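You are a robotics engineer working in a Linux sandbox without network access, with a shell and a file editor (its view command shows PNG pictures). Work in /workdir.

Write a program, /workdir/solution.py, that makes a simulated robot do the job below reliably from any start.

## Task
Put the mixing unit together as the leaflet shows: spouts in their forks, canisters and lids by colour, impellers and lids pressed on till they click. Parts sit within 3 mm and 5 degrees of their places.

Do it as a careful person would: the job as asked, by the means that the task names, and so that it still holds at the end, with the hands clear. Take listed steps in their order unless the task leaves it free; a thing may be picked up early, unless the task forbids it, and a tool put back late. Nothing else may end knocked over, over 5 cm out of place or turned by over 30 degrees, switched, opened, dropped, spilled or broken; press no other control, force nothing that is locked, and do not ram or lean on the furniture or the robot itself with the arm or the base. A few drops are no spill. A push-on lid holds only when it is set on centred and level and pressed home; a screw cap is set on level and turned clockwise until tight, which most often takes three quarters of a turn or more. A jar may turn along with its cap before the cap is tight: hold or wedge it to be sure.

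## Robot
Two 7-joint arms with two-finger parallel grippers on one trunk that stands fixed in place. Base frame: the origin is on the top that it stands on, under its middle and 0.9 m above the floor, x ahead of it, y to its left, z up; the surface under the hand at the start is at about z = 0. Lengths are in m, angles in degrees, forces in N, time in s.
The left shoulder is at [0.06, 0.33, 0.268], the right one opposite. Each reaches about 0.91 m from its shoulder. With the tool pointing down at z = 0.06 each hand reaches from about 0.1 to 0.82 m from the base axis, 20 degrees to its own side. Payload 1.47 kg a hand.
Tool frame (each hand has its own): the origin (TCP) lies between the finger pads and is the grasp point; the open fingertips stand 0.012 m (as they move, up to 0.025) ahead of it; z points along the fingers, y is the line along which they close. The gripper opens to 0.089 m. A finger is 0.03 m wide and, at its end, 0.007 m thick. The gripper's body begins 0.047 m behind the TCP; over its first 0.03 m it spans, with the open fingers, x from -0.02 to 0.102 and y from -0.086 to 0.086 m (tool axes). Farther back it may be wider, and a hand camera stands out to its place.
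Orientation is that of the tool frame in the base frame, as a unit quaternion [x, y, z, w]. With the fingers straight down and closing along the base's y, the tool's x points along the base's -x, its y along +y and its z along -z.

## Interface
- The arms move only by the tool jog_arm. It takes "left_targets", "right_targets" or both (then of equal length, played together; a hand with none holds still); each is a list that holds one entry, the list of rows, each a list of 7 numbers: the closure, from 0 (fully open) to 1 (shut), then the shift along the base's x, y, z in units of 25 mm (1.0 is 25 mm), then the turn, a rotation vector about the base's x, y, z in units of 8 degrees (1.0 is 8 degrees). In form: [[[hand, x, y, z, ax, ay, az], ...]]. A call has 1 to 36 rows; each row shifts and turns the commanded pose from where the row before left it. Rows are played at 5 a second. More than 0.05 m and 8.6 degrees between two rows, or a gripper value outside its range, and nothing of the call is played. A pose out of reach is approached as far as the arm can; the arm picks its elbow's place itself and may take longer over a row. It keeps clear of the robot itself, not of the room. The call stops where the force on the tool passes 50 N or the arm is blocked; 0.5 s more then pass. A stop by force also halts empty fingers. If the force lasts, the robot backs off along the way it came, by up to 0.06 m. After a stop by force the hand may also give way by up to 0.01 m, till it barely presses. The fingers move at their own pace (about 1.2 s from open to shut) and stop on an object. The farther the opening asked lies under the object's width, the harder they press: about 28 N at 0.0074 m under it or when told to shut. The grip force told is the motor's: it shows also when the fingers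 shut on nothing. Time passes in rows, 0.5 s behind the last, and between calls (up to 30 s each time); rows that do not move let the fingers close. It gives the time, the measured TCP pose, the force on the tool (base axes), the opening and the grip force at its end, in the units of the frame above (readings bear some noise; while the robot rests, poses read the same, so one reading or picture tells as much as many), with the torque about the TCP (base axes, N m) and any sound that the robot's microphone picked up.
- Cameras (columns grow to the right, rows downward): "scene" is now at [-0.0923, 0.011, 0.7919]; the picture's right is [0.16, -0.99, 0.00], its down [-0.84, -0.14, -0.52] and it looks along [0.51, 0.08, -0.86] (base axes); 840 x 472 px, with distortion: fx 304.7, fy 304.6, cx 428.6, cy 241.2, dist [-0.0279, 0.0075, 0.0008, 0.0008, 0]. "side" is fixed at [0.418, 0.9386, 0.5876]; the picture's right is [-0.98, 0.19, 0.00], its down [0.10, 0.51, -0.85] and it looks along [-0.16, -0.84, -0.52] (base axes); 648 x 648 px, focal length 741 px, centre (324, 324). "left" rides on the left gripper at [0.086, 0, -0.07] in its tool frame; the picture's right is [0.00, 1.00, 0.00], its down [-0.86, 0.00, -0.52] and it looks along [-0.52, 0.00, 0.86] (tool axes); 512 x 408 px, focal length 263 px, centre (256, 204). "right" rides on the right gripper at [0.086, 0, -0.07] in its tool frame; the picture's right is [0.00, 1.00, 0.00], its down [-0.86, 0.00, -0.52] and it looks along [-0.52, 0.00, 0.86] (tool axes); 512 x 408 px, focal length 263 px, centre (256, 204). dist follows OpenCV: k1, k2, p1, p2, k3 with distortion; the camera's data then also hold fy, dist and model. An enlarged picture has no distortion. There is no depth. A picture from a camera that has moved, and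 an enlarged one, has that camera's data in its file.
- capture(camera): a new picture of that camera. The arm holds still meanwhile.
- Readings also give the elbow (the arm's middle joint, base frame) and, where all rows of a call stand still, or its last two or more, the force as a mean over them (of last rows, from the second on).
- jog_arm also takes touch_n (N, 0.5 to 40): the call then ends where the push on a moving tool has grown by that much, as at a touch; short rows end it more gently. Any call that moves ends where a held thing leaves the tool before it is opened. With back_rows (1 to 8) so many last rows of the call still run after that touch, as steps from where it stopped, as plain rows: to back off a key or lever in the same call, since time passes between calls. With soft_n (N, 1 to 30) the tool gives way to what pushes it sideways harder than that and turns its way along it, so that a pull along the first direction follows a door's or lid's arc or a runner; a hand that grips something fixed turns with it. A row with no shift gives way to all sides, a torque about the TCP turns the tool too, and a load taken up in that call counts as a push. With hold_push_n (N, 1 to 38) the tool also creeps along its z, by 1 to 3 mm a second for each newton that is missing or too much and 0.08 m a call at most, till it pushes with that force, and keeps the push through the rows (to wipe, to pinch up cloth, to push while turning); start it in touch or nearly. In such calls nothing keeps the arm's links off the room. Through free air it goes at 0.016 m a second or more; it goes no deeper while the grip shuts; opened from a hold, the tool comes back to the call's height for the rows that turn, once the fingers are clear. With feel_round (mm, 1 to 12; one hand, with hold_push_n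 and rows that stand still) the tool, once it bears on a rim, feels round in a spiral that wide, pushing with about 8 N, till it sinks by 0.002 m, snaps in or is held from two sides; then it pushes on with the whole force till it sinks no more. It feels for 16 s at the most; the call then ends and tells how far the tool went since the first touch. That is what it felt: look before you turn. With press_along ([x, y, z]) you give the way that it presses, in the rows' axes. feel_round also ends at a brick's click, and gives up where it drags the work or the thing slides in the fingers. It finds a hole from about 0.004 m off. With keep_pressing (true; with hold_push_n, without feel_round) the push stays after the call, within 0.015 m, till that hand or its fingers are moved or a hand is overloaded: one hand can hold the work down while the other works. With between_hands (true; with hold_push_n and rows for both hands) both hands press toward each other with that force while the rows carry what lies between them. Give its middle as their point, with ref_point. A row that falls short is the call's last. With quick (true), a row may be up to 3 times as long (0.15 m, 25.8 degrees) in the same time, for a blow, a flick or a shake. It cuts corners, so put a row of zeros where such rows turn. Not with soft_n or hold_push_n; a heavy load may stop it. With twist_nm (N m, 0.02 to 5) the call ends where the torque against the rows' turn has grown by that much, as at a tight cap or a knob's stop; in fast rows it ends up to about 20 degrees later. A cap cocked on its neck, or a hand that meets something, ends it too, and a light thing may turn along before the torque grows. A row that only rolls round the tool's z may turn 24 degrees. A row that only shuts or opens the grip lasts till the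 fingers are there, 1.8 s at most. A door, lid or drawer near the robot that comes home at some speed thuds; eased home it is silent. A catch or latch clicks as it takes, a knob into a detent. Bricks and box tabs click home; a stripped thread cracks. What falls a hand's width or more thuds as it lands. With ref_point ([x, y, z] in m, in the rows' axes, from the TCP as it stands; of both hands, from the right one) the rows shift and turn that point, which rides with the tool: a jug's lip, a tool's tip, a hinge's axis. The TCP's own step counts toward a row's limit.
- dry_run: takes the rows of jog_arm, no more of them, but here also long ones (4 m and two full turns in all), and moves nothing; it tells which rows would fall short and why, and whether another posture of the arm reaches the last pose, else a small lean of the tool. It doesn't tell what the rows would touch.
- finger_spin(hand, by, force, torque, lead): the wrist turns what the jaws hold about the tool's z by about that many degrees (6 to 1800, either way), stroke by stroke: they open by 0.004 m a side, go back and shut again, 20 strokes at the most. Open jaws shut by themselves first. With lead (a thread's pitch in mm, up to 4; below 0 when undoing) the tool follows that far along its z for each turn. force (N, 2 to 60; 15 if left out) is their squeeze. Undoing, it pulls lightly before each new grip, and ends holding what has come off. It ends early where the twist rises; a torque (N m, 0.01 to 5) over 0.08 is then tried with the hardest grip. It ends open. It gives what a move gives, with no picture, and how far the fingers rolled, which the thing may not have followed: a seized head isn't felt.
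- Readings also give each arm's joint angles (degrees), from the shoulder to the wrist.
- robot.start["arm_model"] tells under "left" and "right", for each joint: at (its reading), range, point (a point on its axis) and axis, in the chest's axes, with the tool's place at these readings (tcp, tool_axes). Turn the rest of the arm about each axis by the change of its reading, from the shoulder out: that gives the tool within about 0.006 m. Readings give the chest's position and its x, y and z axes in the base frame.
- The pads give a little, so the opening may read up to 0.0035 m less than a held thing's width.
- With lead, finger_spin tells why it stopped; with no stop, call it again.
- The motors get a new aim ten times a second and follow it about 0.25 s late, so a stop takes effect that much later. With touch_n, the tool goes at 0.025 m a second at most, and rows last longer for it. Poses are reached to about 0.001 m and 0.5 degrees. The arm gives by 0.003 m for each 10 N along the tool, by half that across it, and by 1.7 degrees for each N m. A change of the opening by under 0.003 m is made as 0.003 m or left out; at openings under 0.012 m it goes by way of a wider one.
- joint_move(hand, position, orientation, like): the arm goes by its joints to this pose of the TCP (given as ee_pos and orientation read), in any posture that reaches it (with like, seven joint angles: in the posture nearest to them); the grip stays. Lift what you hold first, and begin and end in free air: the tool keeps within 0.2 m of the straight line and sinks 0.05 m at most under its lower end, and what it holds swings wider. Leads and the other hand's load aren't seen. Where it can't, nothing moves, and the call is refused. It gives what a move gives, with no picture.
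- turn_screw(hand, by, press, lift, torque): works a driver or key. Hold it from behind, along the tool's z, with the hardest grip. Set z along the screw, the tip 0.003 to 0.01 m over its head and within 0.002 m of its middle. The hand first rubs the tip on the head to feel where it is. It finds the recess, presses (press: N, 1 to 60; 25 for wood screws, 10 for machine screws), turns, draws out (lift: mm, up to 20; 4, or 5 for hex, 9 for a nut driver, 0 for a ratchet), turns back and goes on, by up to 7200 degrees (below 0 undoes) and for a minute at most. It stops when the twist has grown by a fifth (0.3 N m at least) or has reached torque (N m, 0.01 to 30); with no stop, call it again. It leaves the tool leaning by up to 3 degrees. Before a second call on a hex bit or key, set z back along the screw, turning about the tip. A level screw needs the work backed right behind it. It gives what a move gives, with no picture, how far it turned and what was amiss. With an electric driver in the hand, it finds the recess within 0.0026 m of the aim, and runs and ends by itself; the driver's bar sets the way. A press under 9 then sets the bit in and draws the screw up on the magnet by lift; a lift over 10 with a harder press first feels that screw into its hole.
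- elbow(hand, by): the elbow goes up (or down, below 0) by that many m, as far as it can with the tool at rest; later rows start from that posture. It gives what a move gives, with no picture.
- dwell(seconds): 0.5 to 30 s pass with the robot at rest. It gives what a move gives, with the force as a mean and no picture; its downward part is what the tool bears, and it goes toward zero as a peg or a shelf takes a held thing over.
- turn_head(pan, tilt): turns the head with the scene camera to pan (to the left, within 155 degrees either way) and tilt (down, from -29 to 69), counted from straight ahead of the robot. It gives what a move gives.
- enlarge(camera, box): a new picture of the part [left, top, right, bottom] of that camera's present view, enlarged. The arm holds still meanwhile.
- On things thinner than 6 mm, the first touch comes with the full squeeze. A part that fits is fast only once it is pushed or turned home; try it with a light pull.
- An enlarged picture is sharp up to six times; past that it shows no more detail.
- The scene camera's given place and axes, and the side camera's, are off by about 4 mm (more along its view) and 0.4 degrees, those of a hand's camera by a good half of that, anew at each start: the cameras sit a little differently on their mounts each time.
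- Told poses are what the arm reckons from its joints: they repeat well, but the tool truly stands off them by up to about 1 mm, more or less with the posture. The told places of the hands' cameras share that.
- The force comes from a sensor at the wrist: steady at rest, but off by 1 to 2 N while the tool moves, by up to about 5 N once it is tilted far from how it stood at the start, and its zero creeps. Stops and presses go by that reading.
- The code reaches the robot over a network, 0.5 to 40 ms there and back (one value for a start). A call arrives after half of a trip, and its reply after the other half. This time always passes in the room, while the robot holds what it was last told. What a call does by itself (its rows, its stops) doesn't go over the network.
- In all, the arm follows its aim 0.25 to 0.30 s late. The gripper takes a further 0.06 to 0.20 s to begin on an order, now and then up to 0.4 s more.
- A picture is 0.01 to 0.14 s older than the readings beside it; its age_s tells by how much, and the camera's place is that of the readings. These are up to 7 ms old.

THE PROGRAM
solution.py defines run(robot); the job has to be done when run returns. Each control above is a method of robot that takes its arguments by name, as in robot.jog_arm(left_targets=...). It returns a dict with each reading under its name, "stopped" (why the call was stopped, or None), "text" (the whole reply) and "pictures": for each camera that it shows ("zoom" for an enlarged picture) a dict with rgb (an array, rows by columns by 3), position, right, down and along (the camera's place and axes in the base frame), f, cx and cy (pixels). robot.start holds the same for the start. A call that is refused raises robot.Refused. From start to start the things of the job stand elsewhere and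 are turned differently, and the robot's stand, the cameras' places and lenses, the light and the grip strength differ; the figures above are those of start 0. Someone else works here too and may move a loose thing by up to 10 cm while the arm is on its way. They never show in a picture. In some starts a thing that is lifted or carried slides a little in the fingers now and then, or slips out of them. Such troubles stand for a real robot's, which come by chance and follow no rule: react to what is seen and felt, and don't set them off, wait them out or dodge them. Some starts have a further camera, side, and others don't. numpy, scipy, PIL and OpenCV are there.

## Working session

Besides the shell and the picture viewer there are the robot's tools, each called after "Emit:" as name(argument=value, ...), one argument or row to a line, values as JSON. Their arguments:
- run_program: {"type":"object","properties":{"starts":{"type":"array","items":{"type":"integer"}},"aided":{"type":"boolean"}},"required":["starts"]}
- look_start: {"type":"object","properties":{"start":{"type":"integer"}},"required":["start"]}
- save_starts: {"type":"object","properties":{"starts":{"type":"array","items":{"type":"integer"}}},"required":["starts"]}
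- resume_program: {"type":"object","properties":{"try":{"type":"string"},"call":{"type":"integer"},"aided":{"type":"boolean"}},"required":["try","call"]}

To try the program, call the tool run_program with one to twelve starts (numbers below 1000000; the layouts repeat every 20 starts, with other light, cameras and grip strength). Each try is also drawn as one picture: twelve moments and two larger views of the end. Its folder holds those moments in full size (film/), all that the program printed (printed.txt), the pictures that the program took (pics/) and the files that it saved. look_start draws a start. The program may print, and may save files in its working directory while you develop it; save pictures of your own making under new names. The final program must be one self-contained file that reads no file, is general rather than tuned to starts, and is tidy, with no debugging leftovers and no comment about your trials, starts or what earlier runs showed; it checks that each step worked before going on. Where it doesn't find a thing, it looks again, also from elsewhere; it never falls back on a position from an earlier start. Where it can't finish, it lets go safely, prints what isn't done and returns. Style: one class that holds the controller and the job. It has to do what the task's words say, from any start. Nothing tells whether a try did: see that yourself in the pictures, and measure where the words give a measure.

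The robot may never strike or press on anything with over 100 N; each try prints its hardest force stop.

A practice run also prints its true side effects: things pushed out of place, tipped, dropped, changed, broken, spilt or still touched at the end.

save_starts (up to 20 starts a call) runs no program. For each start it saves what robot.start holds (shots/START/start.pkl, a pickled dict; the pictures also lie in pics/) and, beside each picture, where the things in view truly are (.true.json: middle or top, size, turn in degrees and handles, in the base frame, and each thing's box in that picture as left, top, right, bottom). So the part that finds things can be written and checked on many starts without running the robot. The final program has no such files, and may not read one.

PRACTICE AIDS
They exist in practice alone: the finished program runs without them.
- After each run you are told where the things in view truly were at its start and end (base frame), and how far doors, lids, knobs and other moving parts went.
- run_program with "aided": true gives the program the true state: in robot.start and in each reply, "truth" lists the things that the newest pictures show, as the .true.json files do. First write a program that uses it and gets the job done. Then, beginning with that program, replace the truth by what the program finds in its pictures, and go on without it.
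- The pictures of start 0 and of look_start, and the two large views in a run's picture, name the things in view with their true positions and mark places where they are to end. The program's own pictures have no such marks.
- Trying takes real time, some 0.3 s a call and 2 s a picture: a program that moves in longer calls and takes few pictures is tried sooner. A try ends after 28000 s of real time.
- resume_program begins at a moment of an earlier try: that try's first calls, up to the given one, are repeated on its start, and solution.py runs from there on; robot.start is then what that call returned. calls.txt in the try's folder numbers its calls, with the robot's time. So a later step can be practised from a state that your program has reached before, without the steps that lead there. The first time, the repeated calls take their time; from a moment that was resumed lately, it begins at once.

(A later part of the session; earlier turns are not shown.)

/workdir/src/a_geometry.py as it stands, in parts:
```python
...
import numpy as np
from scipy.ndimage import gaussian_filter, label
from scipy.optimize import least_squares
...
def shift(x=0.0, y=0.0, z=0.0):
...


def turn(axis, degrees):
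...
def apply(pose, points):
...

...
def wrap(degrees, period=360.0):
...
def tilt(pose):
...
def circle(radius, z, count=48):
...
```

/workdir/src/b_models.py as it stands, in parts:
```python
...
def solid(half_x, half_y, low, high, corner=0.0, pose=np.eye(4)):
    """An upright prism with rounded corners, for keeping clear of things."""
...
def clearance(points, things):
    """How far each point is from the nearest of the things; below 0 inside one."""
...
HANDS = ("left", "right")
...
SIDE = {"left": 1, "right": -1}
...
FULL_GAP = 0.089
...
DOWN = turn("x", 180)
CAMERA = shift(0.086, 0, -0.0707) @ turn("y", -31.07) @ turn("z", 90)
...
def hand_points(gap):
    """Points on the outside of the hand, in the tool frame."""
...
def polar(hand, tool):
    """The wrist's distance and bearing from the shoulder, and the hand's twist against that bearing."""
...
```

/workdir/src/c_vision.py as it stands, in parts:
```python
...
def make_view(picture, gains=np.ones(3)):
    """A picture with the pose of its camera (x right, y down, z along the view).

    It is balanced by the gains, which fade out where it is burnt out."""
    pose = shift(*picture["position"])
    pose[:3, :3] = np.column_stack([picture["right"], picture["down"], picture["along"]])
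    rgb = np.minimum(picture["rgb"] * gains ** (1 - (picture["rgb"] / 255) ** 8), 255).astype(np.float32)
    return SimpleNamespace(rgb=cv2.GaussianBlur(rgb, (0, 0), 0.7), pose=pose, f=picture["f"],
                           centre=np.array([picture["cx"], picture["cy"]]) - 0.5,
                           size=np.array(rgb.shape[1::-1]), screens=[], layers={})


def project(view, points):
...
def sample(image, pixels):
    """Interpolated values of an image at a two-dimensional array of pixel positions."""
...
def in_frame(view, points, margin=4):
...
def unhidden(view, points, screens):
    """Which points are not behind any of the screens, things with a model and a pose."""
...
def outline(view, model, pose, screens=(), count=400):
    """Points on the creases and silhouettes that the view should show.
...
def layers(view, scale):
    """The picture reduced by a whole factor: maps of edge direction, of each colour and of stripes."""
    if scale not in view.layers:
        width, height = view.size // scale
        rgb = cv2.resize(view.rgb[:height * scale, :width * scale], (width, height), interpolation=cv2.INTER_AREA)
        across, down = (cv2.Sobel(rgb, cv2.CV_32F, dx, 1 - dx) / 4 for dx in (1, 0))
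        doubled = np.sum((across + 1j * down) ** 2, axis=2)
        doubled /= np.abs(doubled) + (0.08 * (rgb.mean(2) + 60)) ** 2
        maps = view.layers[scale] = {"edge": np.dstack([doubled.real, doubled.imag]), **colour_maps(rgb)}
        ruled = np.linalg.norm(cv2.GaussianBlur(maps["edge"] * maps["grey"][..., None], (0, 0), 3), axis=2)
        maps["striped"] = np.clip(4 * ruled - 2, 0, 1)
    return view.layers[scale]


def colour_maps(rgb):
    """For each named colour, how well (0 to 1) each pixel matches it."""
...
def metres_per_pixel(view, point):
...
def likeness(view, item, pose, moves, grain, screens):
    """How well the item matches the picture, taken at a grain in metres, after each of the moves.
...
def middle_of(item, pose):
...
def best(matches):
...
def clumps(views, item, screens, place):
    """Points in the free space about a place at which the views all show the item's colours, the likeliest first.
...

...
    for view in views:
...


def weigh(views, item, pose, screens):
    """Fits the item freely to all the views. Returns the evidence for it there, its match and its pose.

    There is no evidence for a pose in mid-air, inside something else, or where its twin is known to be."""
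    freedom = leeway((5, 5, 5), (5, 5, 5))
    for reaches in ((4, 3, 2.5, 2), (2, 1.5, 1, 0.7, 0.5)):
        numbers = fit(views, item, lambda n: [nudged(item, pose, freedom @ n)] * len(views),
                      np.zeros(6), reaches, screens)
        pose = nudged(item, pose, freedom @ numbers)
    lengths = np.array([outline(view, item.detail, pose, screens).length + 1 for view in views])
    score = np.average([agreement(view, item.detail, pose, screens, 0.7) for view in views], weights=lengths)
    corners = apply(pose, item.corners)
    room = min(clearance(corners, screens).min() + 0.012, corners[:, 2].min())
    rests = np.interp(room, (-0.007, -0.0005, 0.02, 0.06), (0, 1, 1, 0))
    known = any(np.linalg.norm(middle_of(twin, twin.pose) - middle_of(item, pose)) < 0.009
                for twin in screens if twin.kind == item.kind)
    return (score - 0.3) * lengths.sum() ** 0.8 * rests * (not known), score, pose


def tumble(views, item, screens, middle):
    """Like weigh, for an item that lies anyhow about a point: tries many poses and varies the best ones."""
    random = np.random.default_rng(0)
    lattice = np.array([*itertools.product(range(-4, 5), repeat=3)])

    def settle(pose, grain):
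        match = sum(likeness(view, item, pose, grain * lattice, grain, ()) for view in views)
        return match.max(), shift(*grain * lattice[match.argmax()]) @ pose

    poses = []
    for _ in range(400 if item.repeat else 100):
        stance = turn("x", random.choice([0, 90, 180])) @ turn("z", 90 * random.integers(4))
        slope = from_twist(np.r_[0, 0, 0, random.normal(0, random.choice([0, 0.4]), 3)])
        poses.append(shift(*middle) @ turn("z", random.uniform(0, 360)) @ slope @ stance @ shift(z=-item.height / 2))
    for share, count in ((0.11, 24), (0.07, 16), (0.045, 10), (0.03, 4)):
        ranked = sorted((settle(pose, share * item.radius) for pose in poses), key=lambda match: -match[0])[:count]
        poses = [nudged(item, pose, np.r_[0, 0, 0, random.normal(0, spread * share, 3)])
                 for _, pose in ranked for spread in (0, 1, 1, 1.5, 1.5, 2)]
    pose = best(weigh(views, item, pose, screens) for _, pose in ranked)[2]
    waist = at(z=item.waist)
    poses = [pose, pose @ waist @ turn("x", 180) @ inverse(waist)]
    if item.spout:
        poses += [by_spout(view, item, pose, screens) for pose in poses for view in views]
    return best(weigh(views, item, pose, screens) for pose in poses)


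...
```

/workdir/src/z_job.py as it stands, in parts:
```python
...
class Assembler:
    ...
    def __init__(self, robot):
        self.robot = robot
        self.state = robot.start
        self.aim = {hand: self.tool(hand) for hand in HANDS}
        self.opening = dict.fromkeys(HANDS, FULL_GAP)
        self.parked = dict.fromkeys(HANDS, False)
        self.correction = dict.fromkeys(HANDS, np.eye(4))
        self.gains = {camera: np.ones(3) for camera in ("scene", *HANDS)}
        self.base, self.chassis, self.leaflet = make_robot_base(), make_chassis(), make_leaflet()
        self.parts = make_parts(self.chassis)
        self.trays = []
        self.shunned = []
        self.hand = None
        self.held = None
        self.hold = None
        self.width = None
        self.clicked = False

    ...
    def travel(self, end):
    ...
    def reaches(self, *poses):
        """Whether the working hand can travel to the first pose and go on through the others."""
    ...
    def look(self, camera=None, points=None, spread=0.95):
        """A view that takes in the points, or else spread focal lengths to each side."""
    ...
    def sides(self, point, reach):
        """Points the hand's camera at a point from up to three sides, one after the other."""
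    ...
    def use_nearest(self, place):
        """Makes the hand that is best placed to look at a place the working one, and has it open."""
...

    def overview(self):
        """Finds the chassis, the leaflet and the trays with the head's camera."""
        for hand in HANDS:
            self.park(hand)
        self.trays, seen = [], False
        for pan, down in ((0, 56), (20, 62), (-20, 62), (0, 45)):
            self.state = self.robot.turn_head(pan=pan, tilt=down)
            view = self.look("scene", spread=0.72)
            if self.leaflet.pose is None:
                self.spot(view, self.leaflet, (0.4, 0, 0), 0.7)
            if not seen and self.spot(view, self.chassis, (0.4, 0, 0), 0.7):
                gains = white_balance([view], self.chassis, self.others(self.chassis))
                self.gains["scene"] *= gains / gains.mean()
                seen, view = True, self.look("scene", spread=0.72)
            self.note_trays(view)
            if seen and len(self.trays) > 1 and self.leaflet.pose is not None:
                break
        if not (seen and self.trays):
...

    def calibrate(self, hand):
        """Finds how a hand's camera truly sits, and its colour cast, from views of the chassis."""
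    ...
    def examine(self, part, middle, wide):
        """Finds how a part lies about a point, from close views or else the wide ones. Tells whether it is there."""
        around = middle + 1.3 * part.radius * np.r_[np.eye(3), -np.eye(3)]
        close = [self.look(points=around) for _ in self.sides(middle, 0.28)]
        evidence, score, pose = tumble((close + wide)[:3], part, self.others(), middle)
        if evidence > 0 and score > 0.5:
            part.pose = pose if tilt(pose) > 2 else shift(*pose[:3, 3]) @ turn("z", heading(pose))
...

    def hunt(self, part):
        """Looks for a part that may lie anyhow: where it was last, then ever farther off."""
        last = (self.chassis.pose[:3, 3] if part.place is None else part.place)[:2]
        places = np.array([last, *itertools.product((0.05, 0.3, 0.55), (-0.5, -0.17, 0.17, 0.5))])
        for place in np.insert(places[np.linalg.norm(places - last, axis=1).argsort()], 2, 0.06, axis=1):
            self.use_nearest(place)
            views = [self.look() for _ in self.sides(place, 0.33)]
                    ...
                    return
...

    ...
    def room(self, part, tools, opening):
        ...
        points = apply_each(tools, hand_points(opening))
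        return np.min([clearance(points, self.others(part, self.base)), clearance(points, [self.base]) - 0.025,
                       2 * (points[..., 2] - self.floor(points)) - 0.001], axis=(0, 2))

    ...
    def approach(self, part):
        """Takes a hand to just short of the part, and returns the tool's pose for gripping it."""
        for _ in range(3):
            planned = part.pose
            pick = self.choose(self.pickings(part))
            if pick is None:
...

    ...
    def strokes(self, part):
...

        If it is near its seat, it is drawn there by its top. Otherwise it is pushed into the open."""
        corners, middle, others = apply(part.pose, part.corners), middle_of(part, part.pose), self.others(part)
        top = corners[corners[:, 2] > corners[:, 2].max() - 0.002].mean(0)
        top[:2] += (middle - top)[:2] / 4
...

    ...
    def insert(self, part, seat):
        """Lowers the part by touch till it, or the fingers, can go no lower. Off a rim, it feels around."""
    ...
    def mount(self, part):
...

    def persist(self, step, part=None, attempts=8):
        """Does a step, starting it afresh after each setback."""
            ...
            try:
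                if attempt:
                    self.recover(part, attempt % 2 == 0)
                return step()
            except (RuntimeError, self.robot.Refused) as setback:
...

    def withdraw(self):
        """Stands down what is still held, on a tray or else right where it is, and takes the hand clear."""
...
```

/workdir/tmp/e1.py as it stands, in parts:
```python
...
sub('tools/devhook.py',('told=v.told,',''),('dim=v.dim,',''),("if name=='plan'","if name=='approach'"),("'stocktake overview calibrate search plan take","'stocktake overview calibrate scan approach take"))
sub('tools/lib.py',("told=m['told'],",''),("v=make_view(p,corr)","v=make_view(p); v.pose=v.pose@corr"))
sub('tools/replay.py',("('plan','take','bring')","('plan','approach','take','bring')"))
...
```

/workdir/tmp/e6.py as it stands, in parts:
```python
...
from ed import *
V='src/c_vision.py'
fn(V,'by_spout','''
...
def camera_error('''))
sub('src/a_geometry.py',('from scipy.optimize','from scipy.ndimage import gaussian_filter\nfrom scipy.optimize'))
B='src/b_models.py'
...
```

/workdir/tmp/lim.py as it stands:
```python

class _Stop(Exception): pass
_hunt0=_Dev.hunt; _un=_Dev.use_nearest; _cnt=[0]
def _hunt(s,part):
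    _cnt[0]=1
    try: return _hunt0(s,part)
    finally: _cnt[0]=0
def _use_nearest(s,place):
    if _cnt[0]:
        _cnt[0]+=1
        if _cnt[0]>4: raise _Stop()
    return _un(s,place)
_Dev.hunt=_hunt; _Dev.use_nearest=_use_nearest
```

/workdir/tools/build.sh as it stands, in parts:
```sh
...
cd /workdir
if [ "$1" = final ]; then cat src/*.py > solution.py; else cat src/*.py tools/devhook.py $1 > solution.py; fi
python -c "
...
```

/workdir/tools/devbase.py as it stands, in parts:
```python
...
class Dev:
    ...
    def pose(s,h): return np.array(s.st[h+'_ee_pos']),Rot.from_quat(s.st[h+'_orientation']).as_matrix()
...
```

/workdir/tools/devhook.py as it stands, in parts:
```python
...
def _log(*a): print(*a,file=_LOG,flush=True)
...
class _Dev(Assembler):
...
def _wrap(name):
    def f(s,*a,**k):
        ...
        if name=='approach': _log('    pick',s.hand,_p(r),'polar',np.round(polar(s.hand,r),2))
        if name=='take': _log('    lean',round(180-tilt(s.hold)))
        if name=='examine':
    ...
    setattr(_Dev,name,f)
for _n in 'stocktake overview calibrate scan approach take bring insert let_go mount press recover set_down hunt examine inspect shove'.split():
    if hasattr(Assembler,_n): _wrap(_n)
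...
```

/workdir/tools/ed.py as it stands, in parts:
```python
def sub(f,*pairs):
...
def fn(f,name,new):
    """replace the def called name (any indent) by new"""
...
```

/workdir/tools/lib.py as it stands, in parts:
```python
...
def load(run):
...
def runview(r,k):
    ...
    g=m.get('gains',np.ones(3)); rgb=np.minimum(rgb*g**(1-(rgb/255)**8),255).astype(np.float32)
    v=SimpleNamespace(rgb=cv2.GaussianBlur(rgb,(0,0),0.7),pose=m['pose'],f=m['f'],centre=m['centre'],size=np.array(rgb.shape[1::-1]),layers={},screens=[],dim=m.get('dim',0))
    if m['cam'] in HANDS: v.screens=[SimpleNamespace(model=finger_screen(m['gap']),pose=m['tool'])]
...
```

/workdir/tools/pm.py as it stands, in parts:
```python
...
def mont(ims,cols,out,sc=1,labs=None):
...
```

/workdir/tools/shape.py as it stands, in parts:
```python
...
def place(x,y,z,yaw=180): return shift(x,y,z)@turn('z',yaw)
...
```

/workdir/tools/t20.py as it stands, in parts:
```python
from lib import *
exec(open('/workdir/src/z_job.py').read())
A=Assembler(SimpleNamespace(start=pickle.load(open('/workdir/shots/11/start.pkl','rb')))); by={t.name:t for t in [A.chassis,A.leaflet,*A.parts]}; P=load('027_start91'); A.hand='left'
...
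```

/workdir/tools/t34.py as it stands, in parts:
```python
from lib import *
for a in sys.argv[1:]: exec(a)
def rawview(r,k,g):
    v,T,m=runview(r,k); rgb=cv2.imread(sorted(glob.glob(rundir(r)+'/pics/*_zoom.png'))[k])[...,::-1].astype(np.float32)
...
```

```bash
cd /workdir/tools; export OMP_NUM_THREADS=1; python - <<'E'
from ed import *
sub('src/a_geometry.py',('import gaussian_filter','import gaussian_filter, label'))
sub('src/c_vision.py',('''def weigh(''','''def find_clutter(views, screens, place):
    """The unknown things on the bench about a place: a post under each bit of a rim that all the views show."""
    steps = np.arange(-0.12, 0.121, 0.002)
    points = np.stack(np.meshgrid(place[0] + steps, place[1] + steps, np.arange(0.016, 0.11, 0.002)), -1)
    found = clearance(points, screens) > 0.008
    for view in views:
        plain = ~cv2.Canny(view.rgb.astype(np.uint8), 50, 100)
        away = cv2.distanceTransform(plain, cv2.DIST_L2, 3) * metres_per_pixel(view, place)
        pixels = project(view, points.reshape(len(steps), -1, 3))
        found &= (sample(away, pixels).reshape(found.shape) < 0.0015) & in_frame(view, points)
    pieces = label(found, np.ones((3, 3, 3)))[0][found]
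    rims = [points[found][pieces == piece] for piece in np.flatnonzero(np.bincount(pieces) > 20)]
    tops = np.concatenate([np.empty((0, 3))] + [rim for rim in rims if np.ptp(rim, axis=0)[:2].max() > 0.03])
    posts = {(x // 0.008, y // 0.008): solid(3, 3, 0, 1000 * z, 3, shift(x, y)) for x, y, z in tops[tops[:, 2].argsort()]}
    return SimpleNamespace(pose=np.eye(4), solids=list(posts.values()))


def weigh('''))
E
cat > t38.py <<'E'
from lib import *
def jv(r,k):
    p=json.load(open(f'/workdir/runs/{r}/pics/{k}_zoom.json')); p['rgb']=cv2.imread(f'/workdir/runs/{r}/pics/{k}_zoom.png')[...,::-1]; return make_view(p)
ims=[]
for ks in ((470,473,476),(460,463,466)):
    V=[jv('037_start138',k) for k in ks]
    lid=copy.copy(THINGS['coffee lid']); lid.pose=shift(.465,.316,0)@turn('z',-91); ch=THINGS['chassis']; ch.pose=shift(.27,.11)@turn('z',180)
    t=time.time(); c=find_clutter(V,[lid,ch],lid.pose[:3,3]); print(time.time()-t,len(c.solids))
    tops=np.array([s[0][:3,3]*(1,1,2) for s in c.solids]).reshape(-1,3); print(np.histogram(tops[:,2]*1000,range(10,111,10))[0])
    for v in V:
        im=v.rgb.astype(np.uint8).copy(); im[cv2.Canny(im,50,100)>0]=(0,255,255)
        for u in project(v,tops): cv2.circle(im,tuple(map(int,u)),3,(255,0,0),-1)
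        ims.append(im)
mont(ims,3,'../tmp/m.png',0.7)
E
python t38.py
```

```text
0.5970730781555176 45
[18  7 16  4  0  0  0  0  0  0]
0.5415816307067871 123
[13 22 29 11  5  9 14 10  3  7]
```

View /workdir/tmp/m.png

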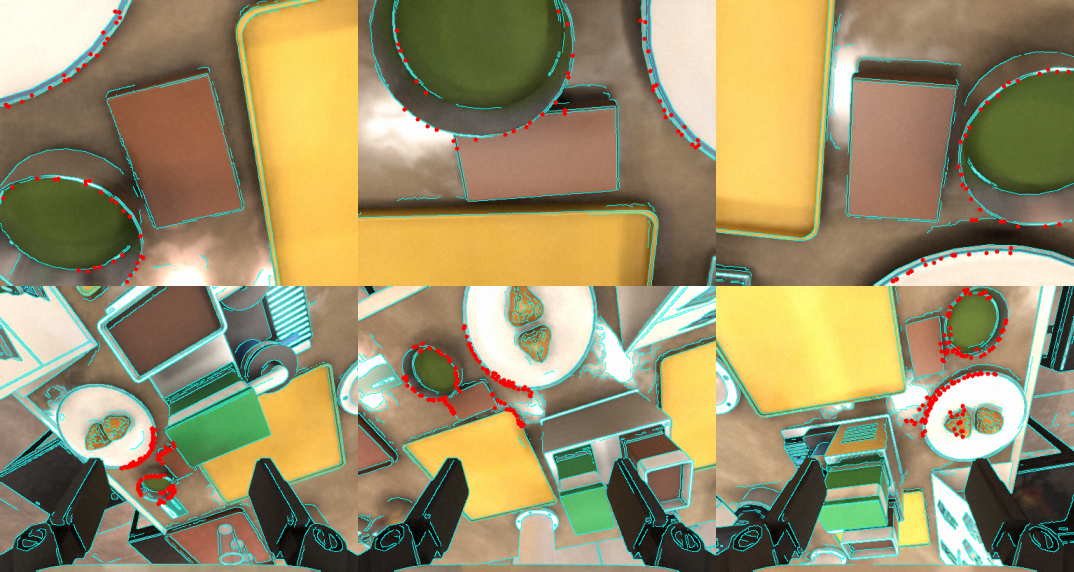

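```bash
cd /workdir/tools; export OMP_NUM_THREADS=1; python - <<'E'
from ed import *
fn('src/c_vision.py','find_clutter','''def find_clutter(views, screens, place):
    """The unknown things on the bench about a place: a post under each bit of a rim that all the views show."""
    steps = np.arange(-0.12, 0.121, 0.002)
    points = np.stack(np.meshgrid(place[0] + steps, place[1] + steps, np.arange(0.016, 0.11, 0.002)), -1)
    found = clearance(points, screens) > 0.008
    for view in views:
        plain = ~cv2.Canny(view.rgb.astype(np.uint8), 35, 80)
        away = cv2.distanceTransform(plain, cv2.DIST_L2, 3) * metres_per_pixel(view, place)
        pixels = project(view, points.reshape(len(steps), -1, 3))
        found &= (sample(away, pixels).reshape(found.shape) < 0.0015) & in_frame(view, points)
        found[found] = unhidden(view, points[found], screens)
    points, pieces = points[found], label(found, np.ones((3, 3, 3)))[0][found]
    rims = [piece for piece in set(pieces) if np.ptp(points[pieces == piece, :2], axis=0).max() > 0.03]
    posts = {(x // 0.008, y // 0.008): solid(3, 3, 0, 1000 * z, 3, shift(x, y))
             for x, y, z in sorted(points[np.isin(pieces, rims)], key=lambda point: point[2])}
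    return SimpleNamespace(pose=np.eye(4), solids=list(posts.values()))
''')
sub('src/c_vision.py',('''        match = sum(likeness(view, item, pose, grain * lattice, grain, ()) for view in views)
''','''        match = sum(likeness(view, item, pose, grain * lattice, grain, ()) for view in views)
        match *= clearance(middle_of(item, pose) + grain * lattice, screens) > -0.008
'''))
fn('src/z_job.py','face','''    def viewpoint(self, point, reach, twist):
        """The tool's pose, at a twist, that points the hand's camera at a point from that far away."""
        tool = turn("z", polar(self.hand, shift(*point))[1] + twist) @ DOWN
        tool = shift(*point - apply(tool @ CAMERA, (0, 0, reach))) @ tool
        radius, outward, _ = polar(self.hand, tool)
        return shift(*max(0, 0.22 - radius) * turn("z", outward)[:3, 0]) @ tool

    def face(self, point, reach, twists):
        """Takes the hand to the viewpoint at the first of the twists that is possible. Tells whether one is."""
        for twist in twists:
            tool = self.viewpoint(point, reach, twist)
            roomy = clearance(apply(tool, hand_points(FULL_GAP)), self.others(self.held)).min() > 0.025
            if roomy and self.reaches(tool):
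                self.travel(tool)
                return True
        return False
''')
fn('src/z_job.py','sides','''    def sides(self, point, reach, screens=()):
        """Faces a point from up to three sides in turn, past the screens, and a bit differently at each attempt."""
        def hidden(twist):
            eye = SimpleNamespace(pose=self.viewpoint(point, reach, twist) @ CAMERA, screens=[])
            return np.sum(~unhidden(eye, point + circle(0.018, 0, 12), screens))

        for side in -SIDE[self.hand] * np.array([100, 1, -100]):
            twists = side + np.sign(side) * np.array([0, -15, 15, -30, 30, -45, 45, -60]) + wrap(17 * self.attempt, 50)
            if self.face(point, reach, sorted(twists, key=hidden)):
                yield

    def look_around(self, point, radius):
        """Close views of what is within a radius of a point."""
        around = point + radius * np.r_[np.eye(3), -np.eye(3)]
        return [self.look(points=around) for _ in self.sides(point, 0.28, self.others())]
''')
sub('src/z_job.py',('''        around = middle + 1.3 * part.radius * np.r_[np.eye(3), -np.eye(3)]
        close = [self.look(points=around) for _ in self.sides(middle, 0.28)]
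        evidence, score, pose = tumble((close + wide)[:3], part, self.others(), middle)
''','''        views = self.look_around(middle, 1.3 * part.radius) + wide
        evidence, score, pose = tumble(views[:3], part, self.others(), middle)
'''),
('''        """Looks for a part that may lie anyhow: where it was last, then ever farther off."""''',
'''        """Looks for a part that may lie anyhow: about where it was last, and at every fourth attempt everywhere."""'''),
('''        for place in np.insert(places[np.linalg.norm(places - last, axis=1).argsort()], 2, 0.06, axis=1):
''','''        places = np.insert(places[np.linalg.norm(places - last, axis=1).argsort()], 2, 0.06, axis=1)
        for place in places if self.attempt % 4 == 3 else places[:3]:
'''),
('''    def overview(self):''','''    def note_clutter(self, part):
        """Looks what else stands about a part that has got off the trays onto the bench."""
        middle, self.clutter = middle_of(part, part.pose), []
        if clearance(middle, self.trays) > -0.02 and clearance(middle * (1, 1, 0), [self.chassis]) > 0.001:
            self.use_nearest(middle)
            views = self.look_around(middle + (0, 0, 0.02), 0.08)
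            if len(views) == 3:
                self.clutter = [find_clutter(views, self.others(), middle)]

    def overview(self):'''),
('''        self.shunned = []
        self.hand = None
''','''        self.clutter = []
        self.shunned = []
        self.attempt = 0
        self.hand = None
'''),
('''        return np.min([clearance(points, self.others(part, self.base)), clearance(points, [self.base]) - 0.025,
                       2 *''','''        return np.min([clearance(points, self.others(part, self.base) + self.clutter),
                       clearance(points, [self.base]) - 0.025,
                       2 *'''),
('''        for _ in range(3):
            planned = part.pose
''','''        self.note_clutter(part)
        for _ in range(3):
            planned = part.pose
'''),
('''        corners, middle, others = apply(part.pose, part.corners), middle_of(part, part.pose), self.others(part)
''','''        corners, middle = apply(part.pose, part.corners), middle_of(part, part.pose)
        others = self.others(part) + self.clutter
'''),
('''        self.shunned = []

    # ------------------------------------------------------------------------------ the whole''','''        self.shunned, self.clutter = [], []

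    # ------------------------------------------------------------------------------ the whole'''),
('attempts=8','attempts=10'),
('''            try:
                if attempt:
''','''            self.attempt = attempt
            try:
                if attempt:
'''))
sub('tools/devhook.py',("hunt examine inspect shove'","hunt examine note_clutter shove'"),("        if name=='take':","        if name=='note_clutter' and s.clutter: _log('    clutter',len(s.clutter[0].solids)); _PICS[-1]['clutter']=s.clutter[0].solids\n        if name=='take':"))
E
cd ..; cat > tools/scratch.py <<'E'

# ---- DEV: resume with all but the coffee lid mounted (state from scratch)
def _resume(s):
    s.overview.__func__
    s.chassis.pose=shift(*_CH[:2])@turn('z',_CH[2])
    for p in s.parts[:-1]: p.pose=p.below.pose@p.seat; p.mounted=True
    lid=s.parts[-1]; lid.upset=True; lid.place=apply(lid.below.pose,(0,0,.1))
    s.persist(s.overview)
    for h in HANDS: s.persist(lambda:s.calibrate(h))
    try: s.persist(lambda:s.mount(lid),lid,6)
    except RuntimeError: print('gave up')
    s.withdraw()
_Dev.run=_resume
E
(cat tools/scratch.py tmp/lim.py; echo '_CH=(.27,.16,180)') > tmp/h.py; tools/build.sh tmp/h.py
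```

```text
built
```

Emit:
resume_program(
  try="037_start136",
  call=417,
)

```text
start 136: the program ran to its end; ended at 1651 s after 288 calls; force stops 0; side effects: none; picture: runs/040_start136/film.png
truly, at the start (base frame, m): mixer chassis middle [0.27, 0.16, 0.063], turned -90.0 degrees; mixer drip pan middle [0.184, 0.432, 0.014], turned -90.0 degrees; blue whipper chamber middle [0.204, -0.03, 0.025], turned -90.0 degrees; white mixer funnel middle [0.293, -0.025, 0.023], turned -90.0 degrees; black steam cover middle [0.38, -0.025, 0.012], turned -90.0 degrees; green tea canister middle [0.331, 0.43, 0.039], turned -90.0 degrees; blue whipper chamber middle [0.204, -0.115, 0.025], turned -90.0 degrees; white mixer funnel middle [0.293, -0.112, 0.023], turned -90.0 degrees; black steam cover middle [0.38, -0.112, 0.012], turned -90.0 degrees; brown coffee canister middle [0.331, 0.343, 0.039], turned -90.0 degrees; red impeller middle [0.19, -0.197, 0.015], turned -90.0 degrees; green canister lid middle [0.36, -0.2, 0.012], turned -90.0 degrees; red impeller middle [0.265, -0.197, 0.015], turned -90.0 degrees; brown canister lid middle [0.355, 0.517, 0.012], turned -90.0 degrees; mixing unit leaflet middle [0.555, -0.13, 0.133], turned -90.0 degrees; yellow draining tray middle [0.28, -0.11, 0.006], turned -90.0 degrees
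truly, at the end (base frame, m): mixer chassis middle [0.27, 0.16, 0.063], turned -90.0 degrees; mixer drip pan middle [0.182, 0.16, 0.018], turned 90.0 degrees; blue whipper chamber middle [0.231, 0.21, 0.061], turned -90.0 degrees; white mixer funnel middle [0.254, 0.11, 0.093], turned 95.0 degrees; black steam cover middle [0.254, 0.109, 0.114], turned 100.0 degrees; green tea canister middle [0.31, 0.21, 0.151], turned -90.0 degrees; blue whipper chamber middle [0.232, 0.11, 0.061], turned -90.0 degrees; white mixer funnel middle [0.252, 0.21, 0.093], turned 70.0 degrees; black steam cover middle [0.252, 0.21, 0.114], turned 70.0 degrees; brown coffee canister middle [0.31, 0.109, 0.151], turned -90.0 degrees; red impeller middle [0.252, 0.11, 0.059], turned 102.0 degrees; green canister lid middle [0.334, 0.21, 0.188], turned 90.0 degrees; red impeller middle [0.252, 0.21, 0.059], turned 109.0 degrees; brown canister lid middle [0.328, 0.156, 0.136], turned 90.0 degrees; samosa middle [0.58, 0.215, 0.032], turned -90.0 degrees; samosa middle [0.52, 0.215, 0.032], turned 90.0 degrees
survey: the chassis is not where it was
coffee lid: it is not to be seen
coffee lid: it is not to be seen
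coffee lid: it is not to be seen
CRASH
```

```bash
cd /workdir; grep -E "corr|!!|pic|tumble|examine|hunt" runs/040_start136/log.txt | grep -v "ev -" | grep -v "ev 0 " | cut -c1-130 | sed -n 8,62p
```

```text
  #20 pic 6 scene f574
  #23 pic 7 left f277
  #26 pic 8 left f276
  #29 pic 9 left f302
    corr [-0.0 2.4 5.3 -0.2 -0.0 0.0] chassis (269.7,160.4,0.0 h-180.0 t0.0) {'scene': [1.03, 1.01, 0.96], 'left': [1.23, 1.3, 1.3
  #36 pic 10 right f319
  #39 pic 11 right f291
  #42 pic 12 right f272
    corr [3.0 -0.5 2.0 -0.2 0.0 -0.0] chassis (269.6,161.1,0.0 h180.0 t0.0) {'scene': [1.03, 1.01, 0.96], 'left': [1.23, 1.3, 1.36
 hunt coffee lid right
  #47 pic 13 left f269
  #50 pic 14 left f269
  #53 pic 15 left f269
    tumble coffee lid seed [294.0, 142.0, 146.0] ev 3 0.36 (336.1,120.9,160.9 h-1.5 t48.6) T131 8.3s
    tumble coffee lid seed [334.0, 74.0, 150.0] ev 4 0.37 (335.1,112.0,184.2 h179.7 t11.5) T169 8.6s
  #56 pic 16 left f269
  #59 pic 17 left f269
  #62 pic 18 left f269
    tumble coffee lid seed [328.0, 114.0, 198.0] ev 10 0.43 (336.1,107.6,184.6 h179.9 t6.2) T174 7.9s
 examine coffee lid left
  #65 pic 19 left f788
  #68 pic 20 left f783
  #71 pic 21 left f801
    tumble coffee lid seed [324.0, 158.0, 210.0] ev 9 0.34 (335.7,104.9,186.6 h-6.1 t31.7) T148 7.6s
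  #74 pic 22 left f269
  #77 pic 23 left f269
  #80 pic 24 left f269
 !! it is not to be seen
  #83 pic 25 left f269
 hunt coffee lid left
  #86 pic 26 left f269
  #89 pic 27 left f269
  #92 pic 28 left f269
    tumble coffee lid seed [338.0, 106.0, 198.0] ev 5 0.37 (335.6,107.3,184.5 h179.7 t6.6) T173 8.7s
    tumble coffee lid seed [338.0, 146.0, 146.0] ev 5 0.34 (339.0,144.4,150.5 h-0.1 t89.1) T89 9.4s
    tumble coffee lid seed [338.0, 70.0, 146.0] ev 2 0.31 (332.2,98.9,159.5 h179.1 t87.6) T88 9.5s
  #95 pic 29 left f269
  #98 pic 30 left f269
  #101 pic 31 left f269
    tumble coffee lid seed [336.0, 118.0, 198.0] ev 3 0.33 (335.6,109.3,186.2 h-178.9 t2.2) T178 7.3s
    tumble coffee lid seed [296.0, 150.0, 150.0] ev 8 0.41 (332.0,120.6,150.5 h-11.4 t50.9) T129 7.6s
    tumble coffee lid seed [340.0, 150.0, 162.0] ev 14 0.45 (335.6,121.6,152.1 h-0.6 t50.2) T130 7.5s
 examine coffee lid left
  #104 pic 32 left f745
  #107 pic 33 left f736
  #110 pic 34 left f735
    tumble coffee lid seed [324.0, 162.0, 206.0] ev 9 0.43 (333.6,109.9,184.5 h179.5 t3.6) T176 7.6s
 examine coffee lid left
  #113 pic 35 left f819
  #116 pic 36 left f774
  #119 pic 37 left f740
  #122 pic 38 left f269
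  #125 pic 39 left f269
  #128 pic 40 left f269
    tumble coffee lid seed [386.0, 142.0, 162.0] ev 7 0.37 (353.9,123.3,131.2 h-89.2 t3.6) T176 7.3s
```

```bash
cd /workdir/tools; export OMP_NUM_THREADS=1; python - <<'E'
from lib import *
mont([runview('040_start136',k)[0].rgb.astype(np.uint8) for k in (13,14,15,9,32,33,34,35)],4,'../tmp/m.png',0.65,(13,14,15,9,32,33,34,35))
E
grep "corr" ../runs/038_start136/log.txt | cut -c1-220; grep -E "tumble" ../runs/040_start136/log.txt | head -8 | cut -c1-130
```

```text
    corr [-0.1 2.3 5.1 -0.1 -0.0 0.0] chassis (270.0,160.1,0.0 h-180.0 t0.0) {'scene': [1.02, 1.01, 0.97], 'left': [0.95, 1.0, 1.06], 'right': [1.0, 1.0, 1.0]}
    corr [2.4 0.5 2.0 -0.1 0.1 -0.0] chassis (269.6,160.3,-0.0 h179.9 t0.0) {'scene': [1.02, 1.01, 0.97], 'left': [0.95, 1.0, 1.06], 'right': [1.03, 1.02, 0.95]}
    tumble coffee lid seed [334.0, 110.0, 194.0] ev -0 0.29 (333.0,106.8,158.7 h-0.6 t5.1) T5 8.5s
    tumble coffee lid seed [294.0, 142.0, 146.0] ev 3 0.36 (336.1,120.9,160.9 h-1.5 t48.6) T131 8.3s
    tumble coffee lid seed [342.0, 146.0, 146.0] ev -2 0.28 (336.3,122.6,161.8 h-0.6 t40.7) T139 8.5s
    tumble coffee lid seed [334.0, 74.0, 150.0] ev 4 0.37 (335.1,112.0,184.2 h179.7 t11.5) T169 8.6s
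    tumble coffee lid seed [370.0, 154.0, 230.0] ev -2 0.12 (365.5,155.3,255.7 h-92.6 t11.2) T169 8.2s
    tumble coffee lid seed [386.0, 134.0, 146.0] ev -0 0.23 (349.7,130.0,154.4 h-178.8 t8.3) T172 8.4s
    tumble coffee lid seed [334.0, 194.0, 238.0] ev -23 0.17 (361.0,235.1,224.5 h-21.1 t24.2) T24 7.7s
    tumble coffee lid seed [290.0, 74.0, 138.0] ev -12 0.23 (325.2,84.5,145.2 h179.7 t82.5) T83 8.1s
```

View /workdir/tmp/m.png

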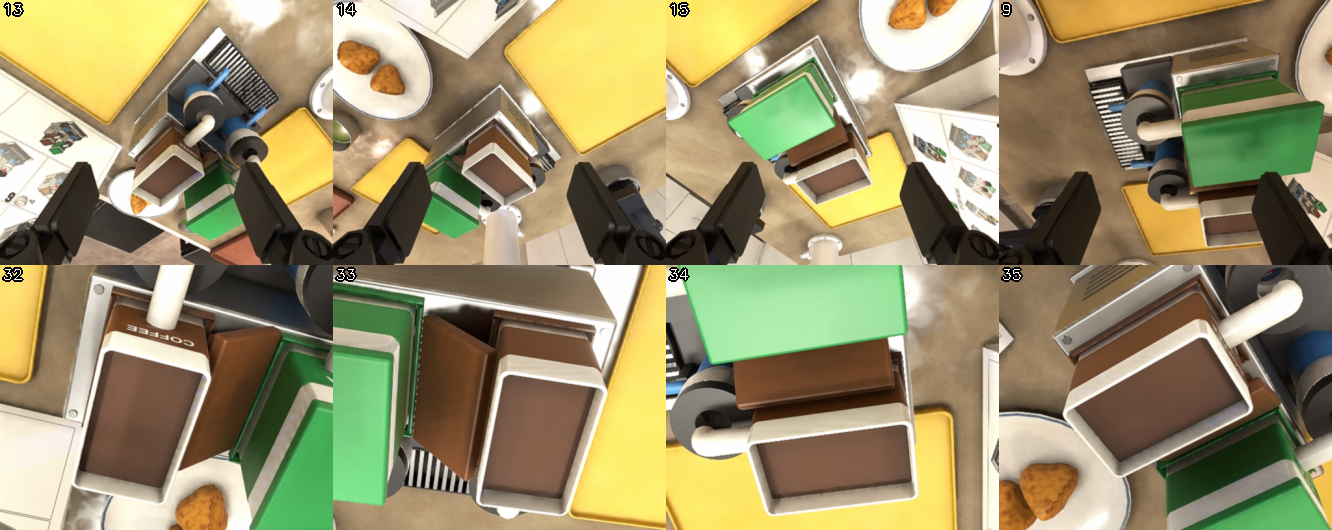

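```bash
cd /workdir/tools; export OMP_NUM_THREADS=1; python - <<'E'
from ed import *
sub('src/c_vision.py',('screens=[], layers={})','screens=[], known=[], layers={})'),
('''        maps = view.layers[scale] = {"edge": np.dstack([doubled.real, doubled.imag]), **colour_maps(rgb)}
''','''        maps = view.layers[scale] = {"edge": np.dstack([doubled.real, doubled.imag]), **colour_maps(rgb)}
        for x, y in view.known:
            cv2.circle(maps["edge"], (int((x + 0.5) / scale), int((y + 0.5) / scale)), max(1, 3 // scale), 0, -1)
'''),
('''    """The picture reduced by a whole factor: maps of edge direction, of each colour and of stripes."""''',
'''    """The picture reduced by a whole factor: maps of edges (but for known ones), of each colour and of stripes."""'''),
('''def tumble(''','''def unexplained(view, screens):
    """The view without the edges that the screens account for."""
    known = np.concatenate([outline(view, item.model, item.pose, screens, 5000).pixels
                            for item in screens if len(item.model.ends)])
    return SimpleNamespace(**dict(vars(view), known=known, layers={}))


def tumble('''),
('''    lattice = np.array([*itertools.product(range(-4, 5), repeat=3)])
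''','''    lattice = np.array([*itertools.product(range(-4, 5), repeat=3)])
    rests = [unexplained(view, screens) for view in views]
'''),('grain, ()) for view in views)','grain, ()) for view in rests)'))
sub('tools/lib.py',('layers={},screens=[],dim','layers={},screens=[],known=[],dim'))
E
cat > t39.py <<'E'
exec(open('t34.py').read().split('for a in sys')[0]+'def rawview'+open('t34.py').read().split('def rawview')[1].split('S={}')[0])
import inspect
src=open('../src/c_vision.py').read()
for a in sys.argv[1:]:
    x,y=a.split('=>'); assert x in src,x; src=src.replace(x,y)
exec(src)
g=np.array([.95,1,1.06]); lid=copy.copy(THINGS['coffee lid']); true=np.array([.328,.156,.138])
for ks in ((32,33,34),(35,36,37),(19,20,21),(13,14,15),(16,17,18),(26,27,28),(29,30,31)):
    V=[rawview('040_start136',k,g) for k in ks]; scr=list(V[0][1].values()); V=[v[0] for v in V]
    ref=best(weigh(V,lid,shift(*true)@turn('x',-a)@shift(z=-.0075),scr) for a in (32,38,44))
    if V[0].f<300:
        C=clumps(V,lid,scr,np.array([.334,.11,.06])); d=np.linalg.norm(np.array(C)-true,axis=1); seed=C[d.argmin()]; print('  seeds',(d*1000).round())
    else: seed=true+(.01,-.008,.015)
    t=time.time(); r=tumble(V,lid,scr,seed)
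    print(ks,'ref ev%.0f %.2f'%ref[:2],middle_of(lid,ref[2])*1000,round(tilt(ref[2])),'| got ev%.0f %.2f'%r[:2],middle_of(lid,r[2])*1000,round(tilt(r[2])),'%.0fs'%(time.time()-t),flush=True)
E
python t39.py
```

```text
(32, 33, 34) ref ev66 0.50 [328.64 155.9  136.52] 42 | got ev-6 0.28 [333.86 153.88 135.87] 159 8s
(35, 36, 37) ref ev20 0.38 [328.83 156.11 136.19] 41 | got ev-0 0.06 [341.48 146.98 107.33] 149 8s
(19, 20, 21) ref ev-1 0.30 [329.09 155.8  136.51] 41 | got ev-0 0.14 [338.6  119.91 113.2 ] 10 8s
  seeds [ 73.  14.  45.  83. 103.  56. 129.  90. 107. 122.]
(13, 14, 15) ref ev26 0.58 [329.32 155.26 137.34] 44 | got ev-0 0.26 [347.86 136.95 139.28] 170 8s
  seeds [ 76. 102. 136.  48. 113.  84. 104. 116. 103.  63.]
(16, 17, 18) ref ev19 0.46 [328.76 155.44 136.15] 42 | got ev0 0.43 [318.36 120.49 128.27] 58 8s
  seeds [ 79. 103.  43.  16. 129. 117.  87. 108.  60. 104.]
(26, 27, 28) ref ev32 0.60 [328.86 155.88 136.72] 42 | got ev-0 0.24 [347.75 145.75 139.45] 169 7s
  seeds [ 76. 115.  99.  34. 124.  36. 128.  49.  87. 114.]
(29, 30, 31) ref ev27 0.52 [328.71 155.24 136.38] 42 | got ev-0 0.18 [353.03 131.39 158.3 ] 163 8s
```

```bash
cd /workdir/tools; export OMP_NUM_THREADS=1; python - <<'E'
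from ed import *
sub('src/c_vision.py',('''    rests = [unexplained(view, screens) for view in views]
''','''    rests = [unexplained(view, screens) for view in views]
    near = [screen for screen in screens if clearance(middle + (0, 0, 0.04), [screen]) < 0.04]
'''),('grain, ()) for view in rests)','grain, near) for view in rests)'))
E
(python t39.py | grep -v seeds > /tmp/a.txt &  python t39.py 'random.choice([0, 90, 180])=>random.choice([0, 45, 90, 135, 180])' | grep -v seeds > /tmp/b.txt; wait); cut -d'|' -f2 /tmp/a.txt; echo; cut -d'|' -f2 /tmp/b.txt
```

```text
 got ev-0 0.21 [319.68 132.82 134.3 ] 21 9s
 got ev-1 0.16 [330.59 142.47 114.41] 5 9s
 got ev-0 0.19 [320.6  145.14 120.04] 169 9s
 got ev0 0.32 [326.53 146.85 114.57] 23 8s
 got ev-0 0.17 [319.84 142.1  127.24] 173 8s
 got ev-0 0.16 [371.46 114.35 169.22] 36 9s
 got ev-1 0.29 [334.53 145.11 147.58] 131 8s

 got ev56 0.47 [328.59 155.41 136.28] 44 10s
 got ev-0 0.00 [334.75 144.62 126.67] 54 9s
 got ev-0 0.23 [317.96 144.83 117.72] 164 9s
 got ev7 0.36 [327.4  154.05 140.33] 144 8s
 got ev-0 0.17 [319.78 141.31 128.71] 172 8s
 got ev4 0.35 [331.74 130.36 142.06] 118 9s
 got ev-11 0.21 [335.62 128.   150.41] 55 8s
```

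```bash
cd /workdir/tools; export OMP_NUM_THREADS=1; python - <<'E'
from ed import *
sub('src/c_vision.py',('''        match *= clearance(middle_of(item, pose) + grain * lattice, screens) > -0.008
''','''        room = clearance(apply(pose, outmost) + grain * lattice[:, None] + (0, 0, 0.009), near).min(1)
        match *= np.clip(1.3 + room / (0.003 + grain), 0, 1)
'''),('''    rests = [unexpl''','''    outmost = item.corners[np.argmax(item.corners @ np.transpose([*itertools.product((-1, 1), repeat=3)]), axis=0)]
    rests = [unexpl'''),('random.choice([0, 90, 180])','random.choice([0, 45, 90, 135, 180])'),
('clearance(middle + (0, 0, 0.04), [screen]) < 0.04]','clearance(middle, [screen]) < 0.02 + item.radius]'))
E
(python t39.py | grep -v seeds > /tmp/a.txt &  python t39.py 'for view in rests)=>for view in views)' | grep -v seeds > /tmp/b.txt; wait); cut -d'|' -f2 /tmp/a.txt; echo; cut -d'|' -f2 /tmp/b.txt
```

```text
 got ev-36 0.15 [330.42 143.12 146.74] 41 13s
 got ev-0 0.24 [338.3  113.97 160.3 ] 21 12s
 got ev0 0.30 [329.05 145.93 145.39] 44 12s
 got ev26 0.58 [329.31 155.26 137.37] 44 13s
 got ev-0 0.25 [317.74 108.8  140.33] 31 18s
 got ev-0 0.27 [354.93 107.88 158.09] 24 13s
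 got ev-0 0.23 [343.37 113.62 160.35] 31 12s

 got ev67 0.50 [328.63 155.89 136.5 ] 42 12s
 got ev0 0.36 [334.43 109.6  170.19] 178 12s
 got ev0 0.36 [334.73 111.57 161.2 ] 31 12s
 got ev6 0.35 [334.35 136.42 146.17] 96 13s
 got ev0 0.34 [328.43 109.77 153.8 ] 149 17s
 got ev0 0.31 [346.7  112.   152.12] 51 13s
 got ev0 0.38 [333.9  108.81 168.39] 13 12s
```

```bash
cd /workdir/tools; export OMP_NUM_THREADS=1; python - <<'E'
from ed import *
sub('src/c_vision.py',('''    rests = [unexpl''','''    probes = np.r_[outmost, (outmost + (0, 0, item.height / 2)) / 2]
    rests = [unexpl'''),('apply(pose, outmost)','apply(pose, probes)'))
E
(python t39.py | grep -v seeds > /tmp/a.txt &  python t39.py 'for view in rests)=>for view in views)' | grep -v seeds > /tmp/b.txt; wait); cut -d'|' -f2 /tmp/a.txt; echo; cut -d'|' -f2 /tmp/b.txt
```

```text
 got ev67 0.50 [328.64 155.89 136.52] 42 14s
 got ev44 0.49 [328.72 155.49 136.32] 44 14s
 got ev-1 0.30 [329.09 155.8  136.51] 41 14s
 got ev26 0.58 [329.31 155.26 137.37] 44 15s
 got ev-8 0.17 [318.95 125.31 171.73] 47 20s
 got ev-22 0.22 [350.47 124.64 183.8 ] 38 14s
 got ev-0 0.23 [343.06 120.52 164.71] 41 15s

 got ev67 0.50 [328.63 155.89 136.52] 42 14s
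 got ev-0 0.19 [351.5  117.33 158.38] 37 14s
 got ev-28 0.17 [329.22 148.2  143.77] 49 14s
 got ev5 0.34 [329.33 137.91 143.74] 92 15s
 got ev-16 0.21 [337.14 149.33 172.3 ] 40 20s
 got ev-0 0.30 [334.94 138.77 144.57] 84 14s
 got ev11 0.37 [338.98 111.16 178.87] 5 14s
```

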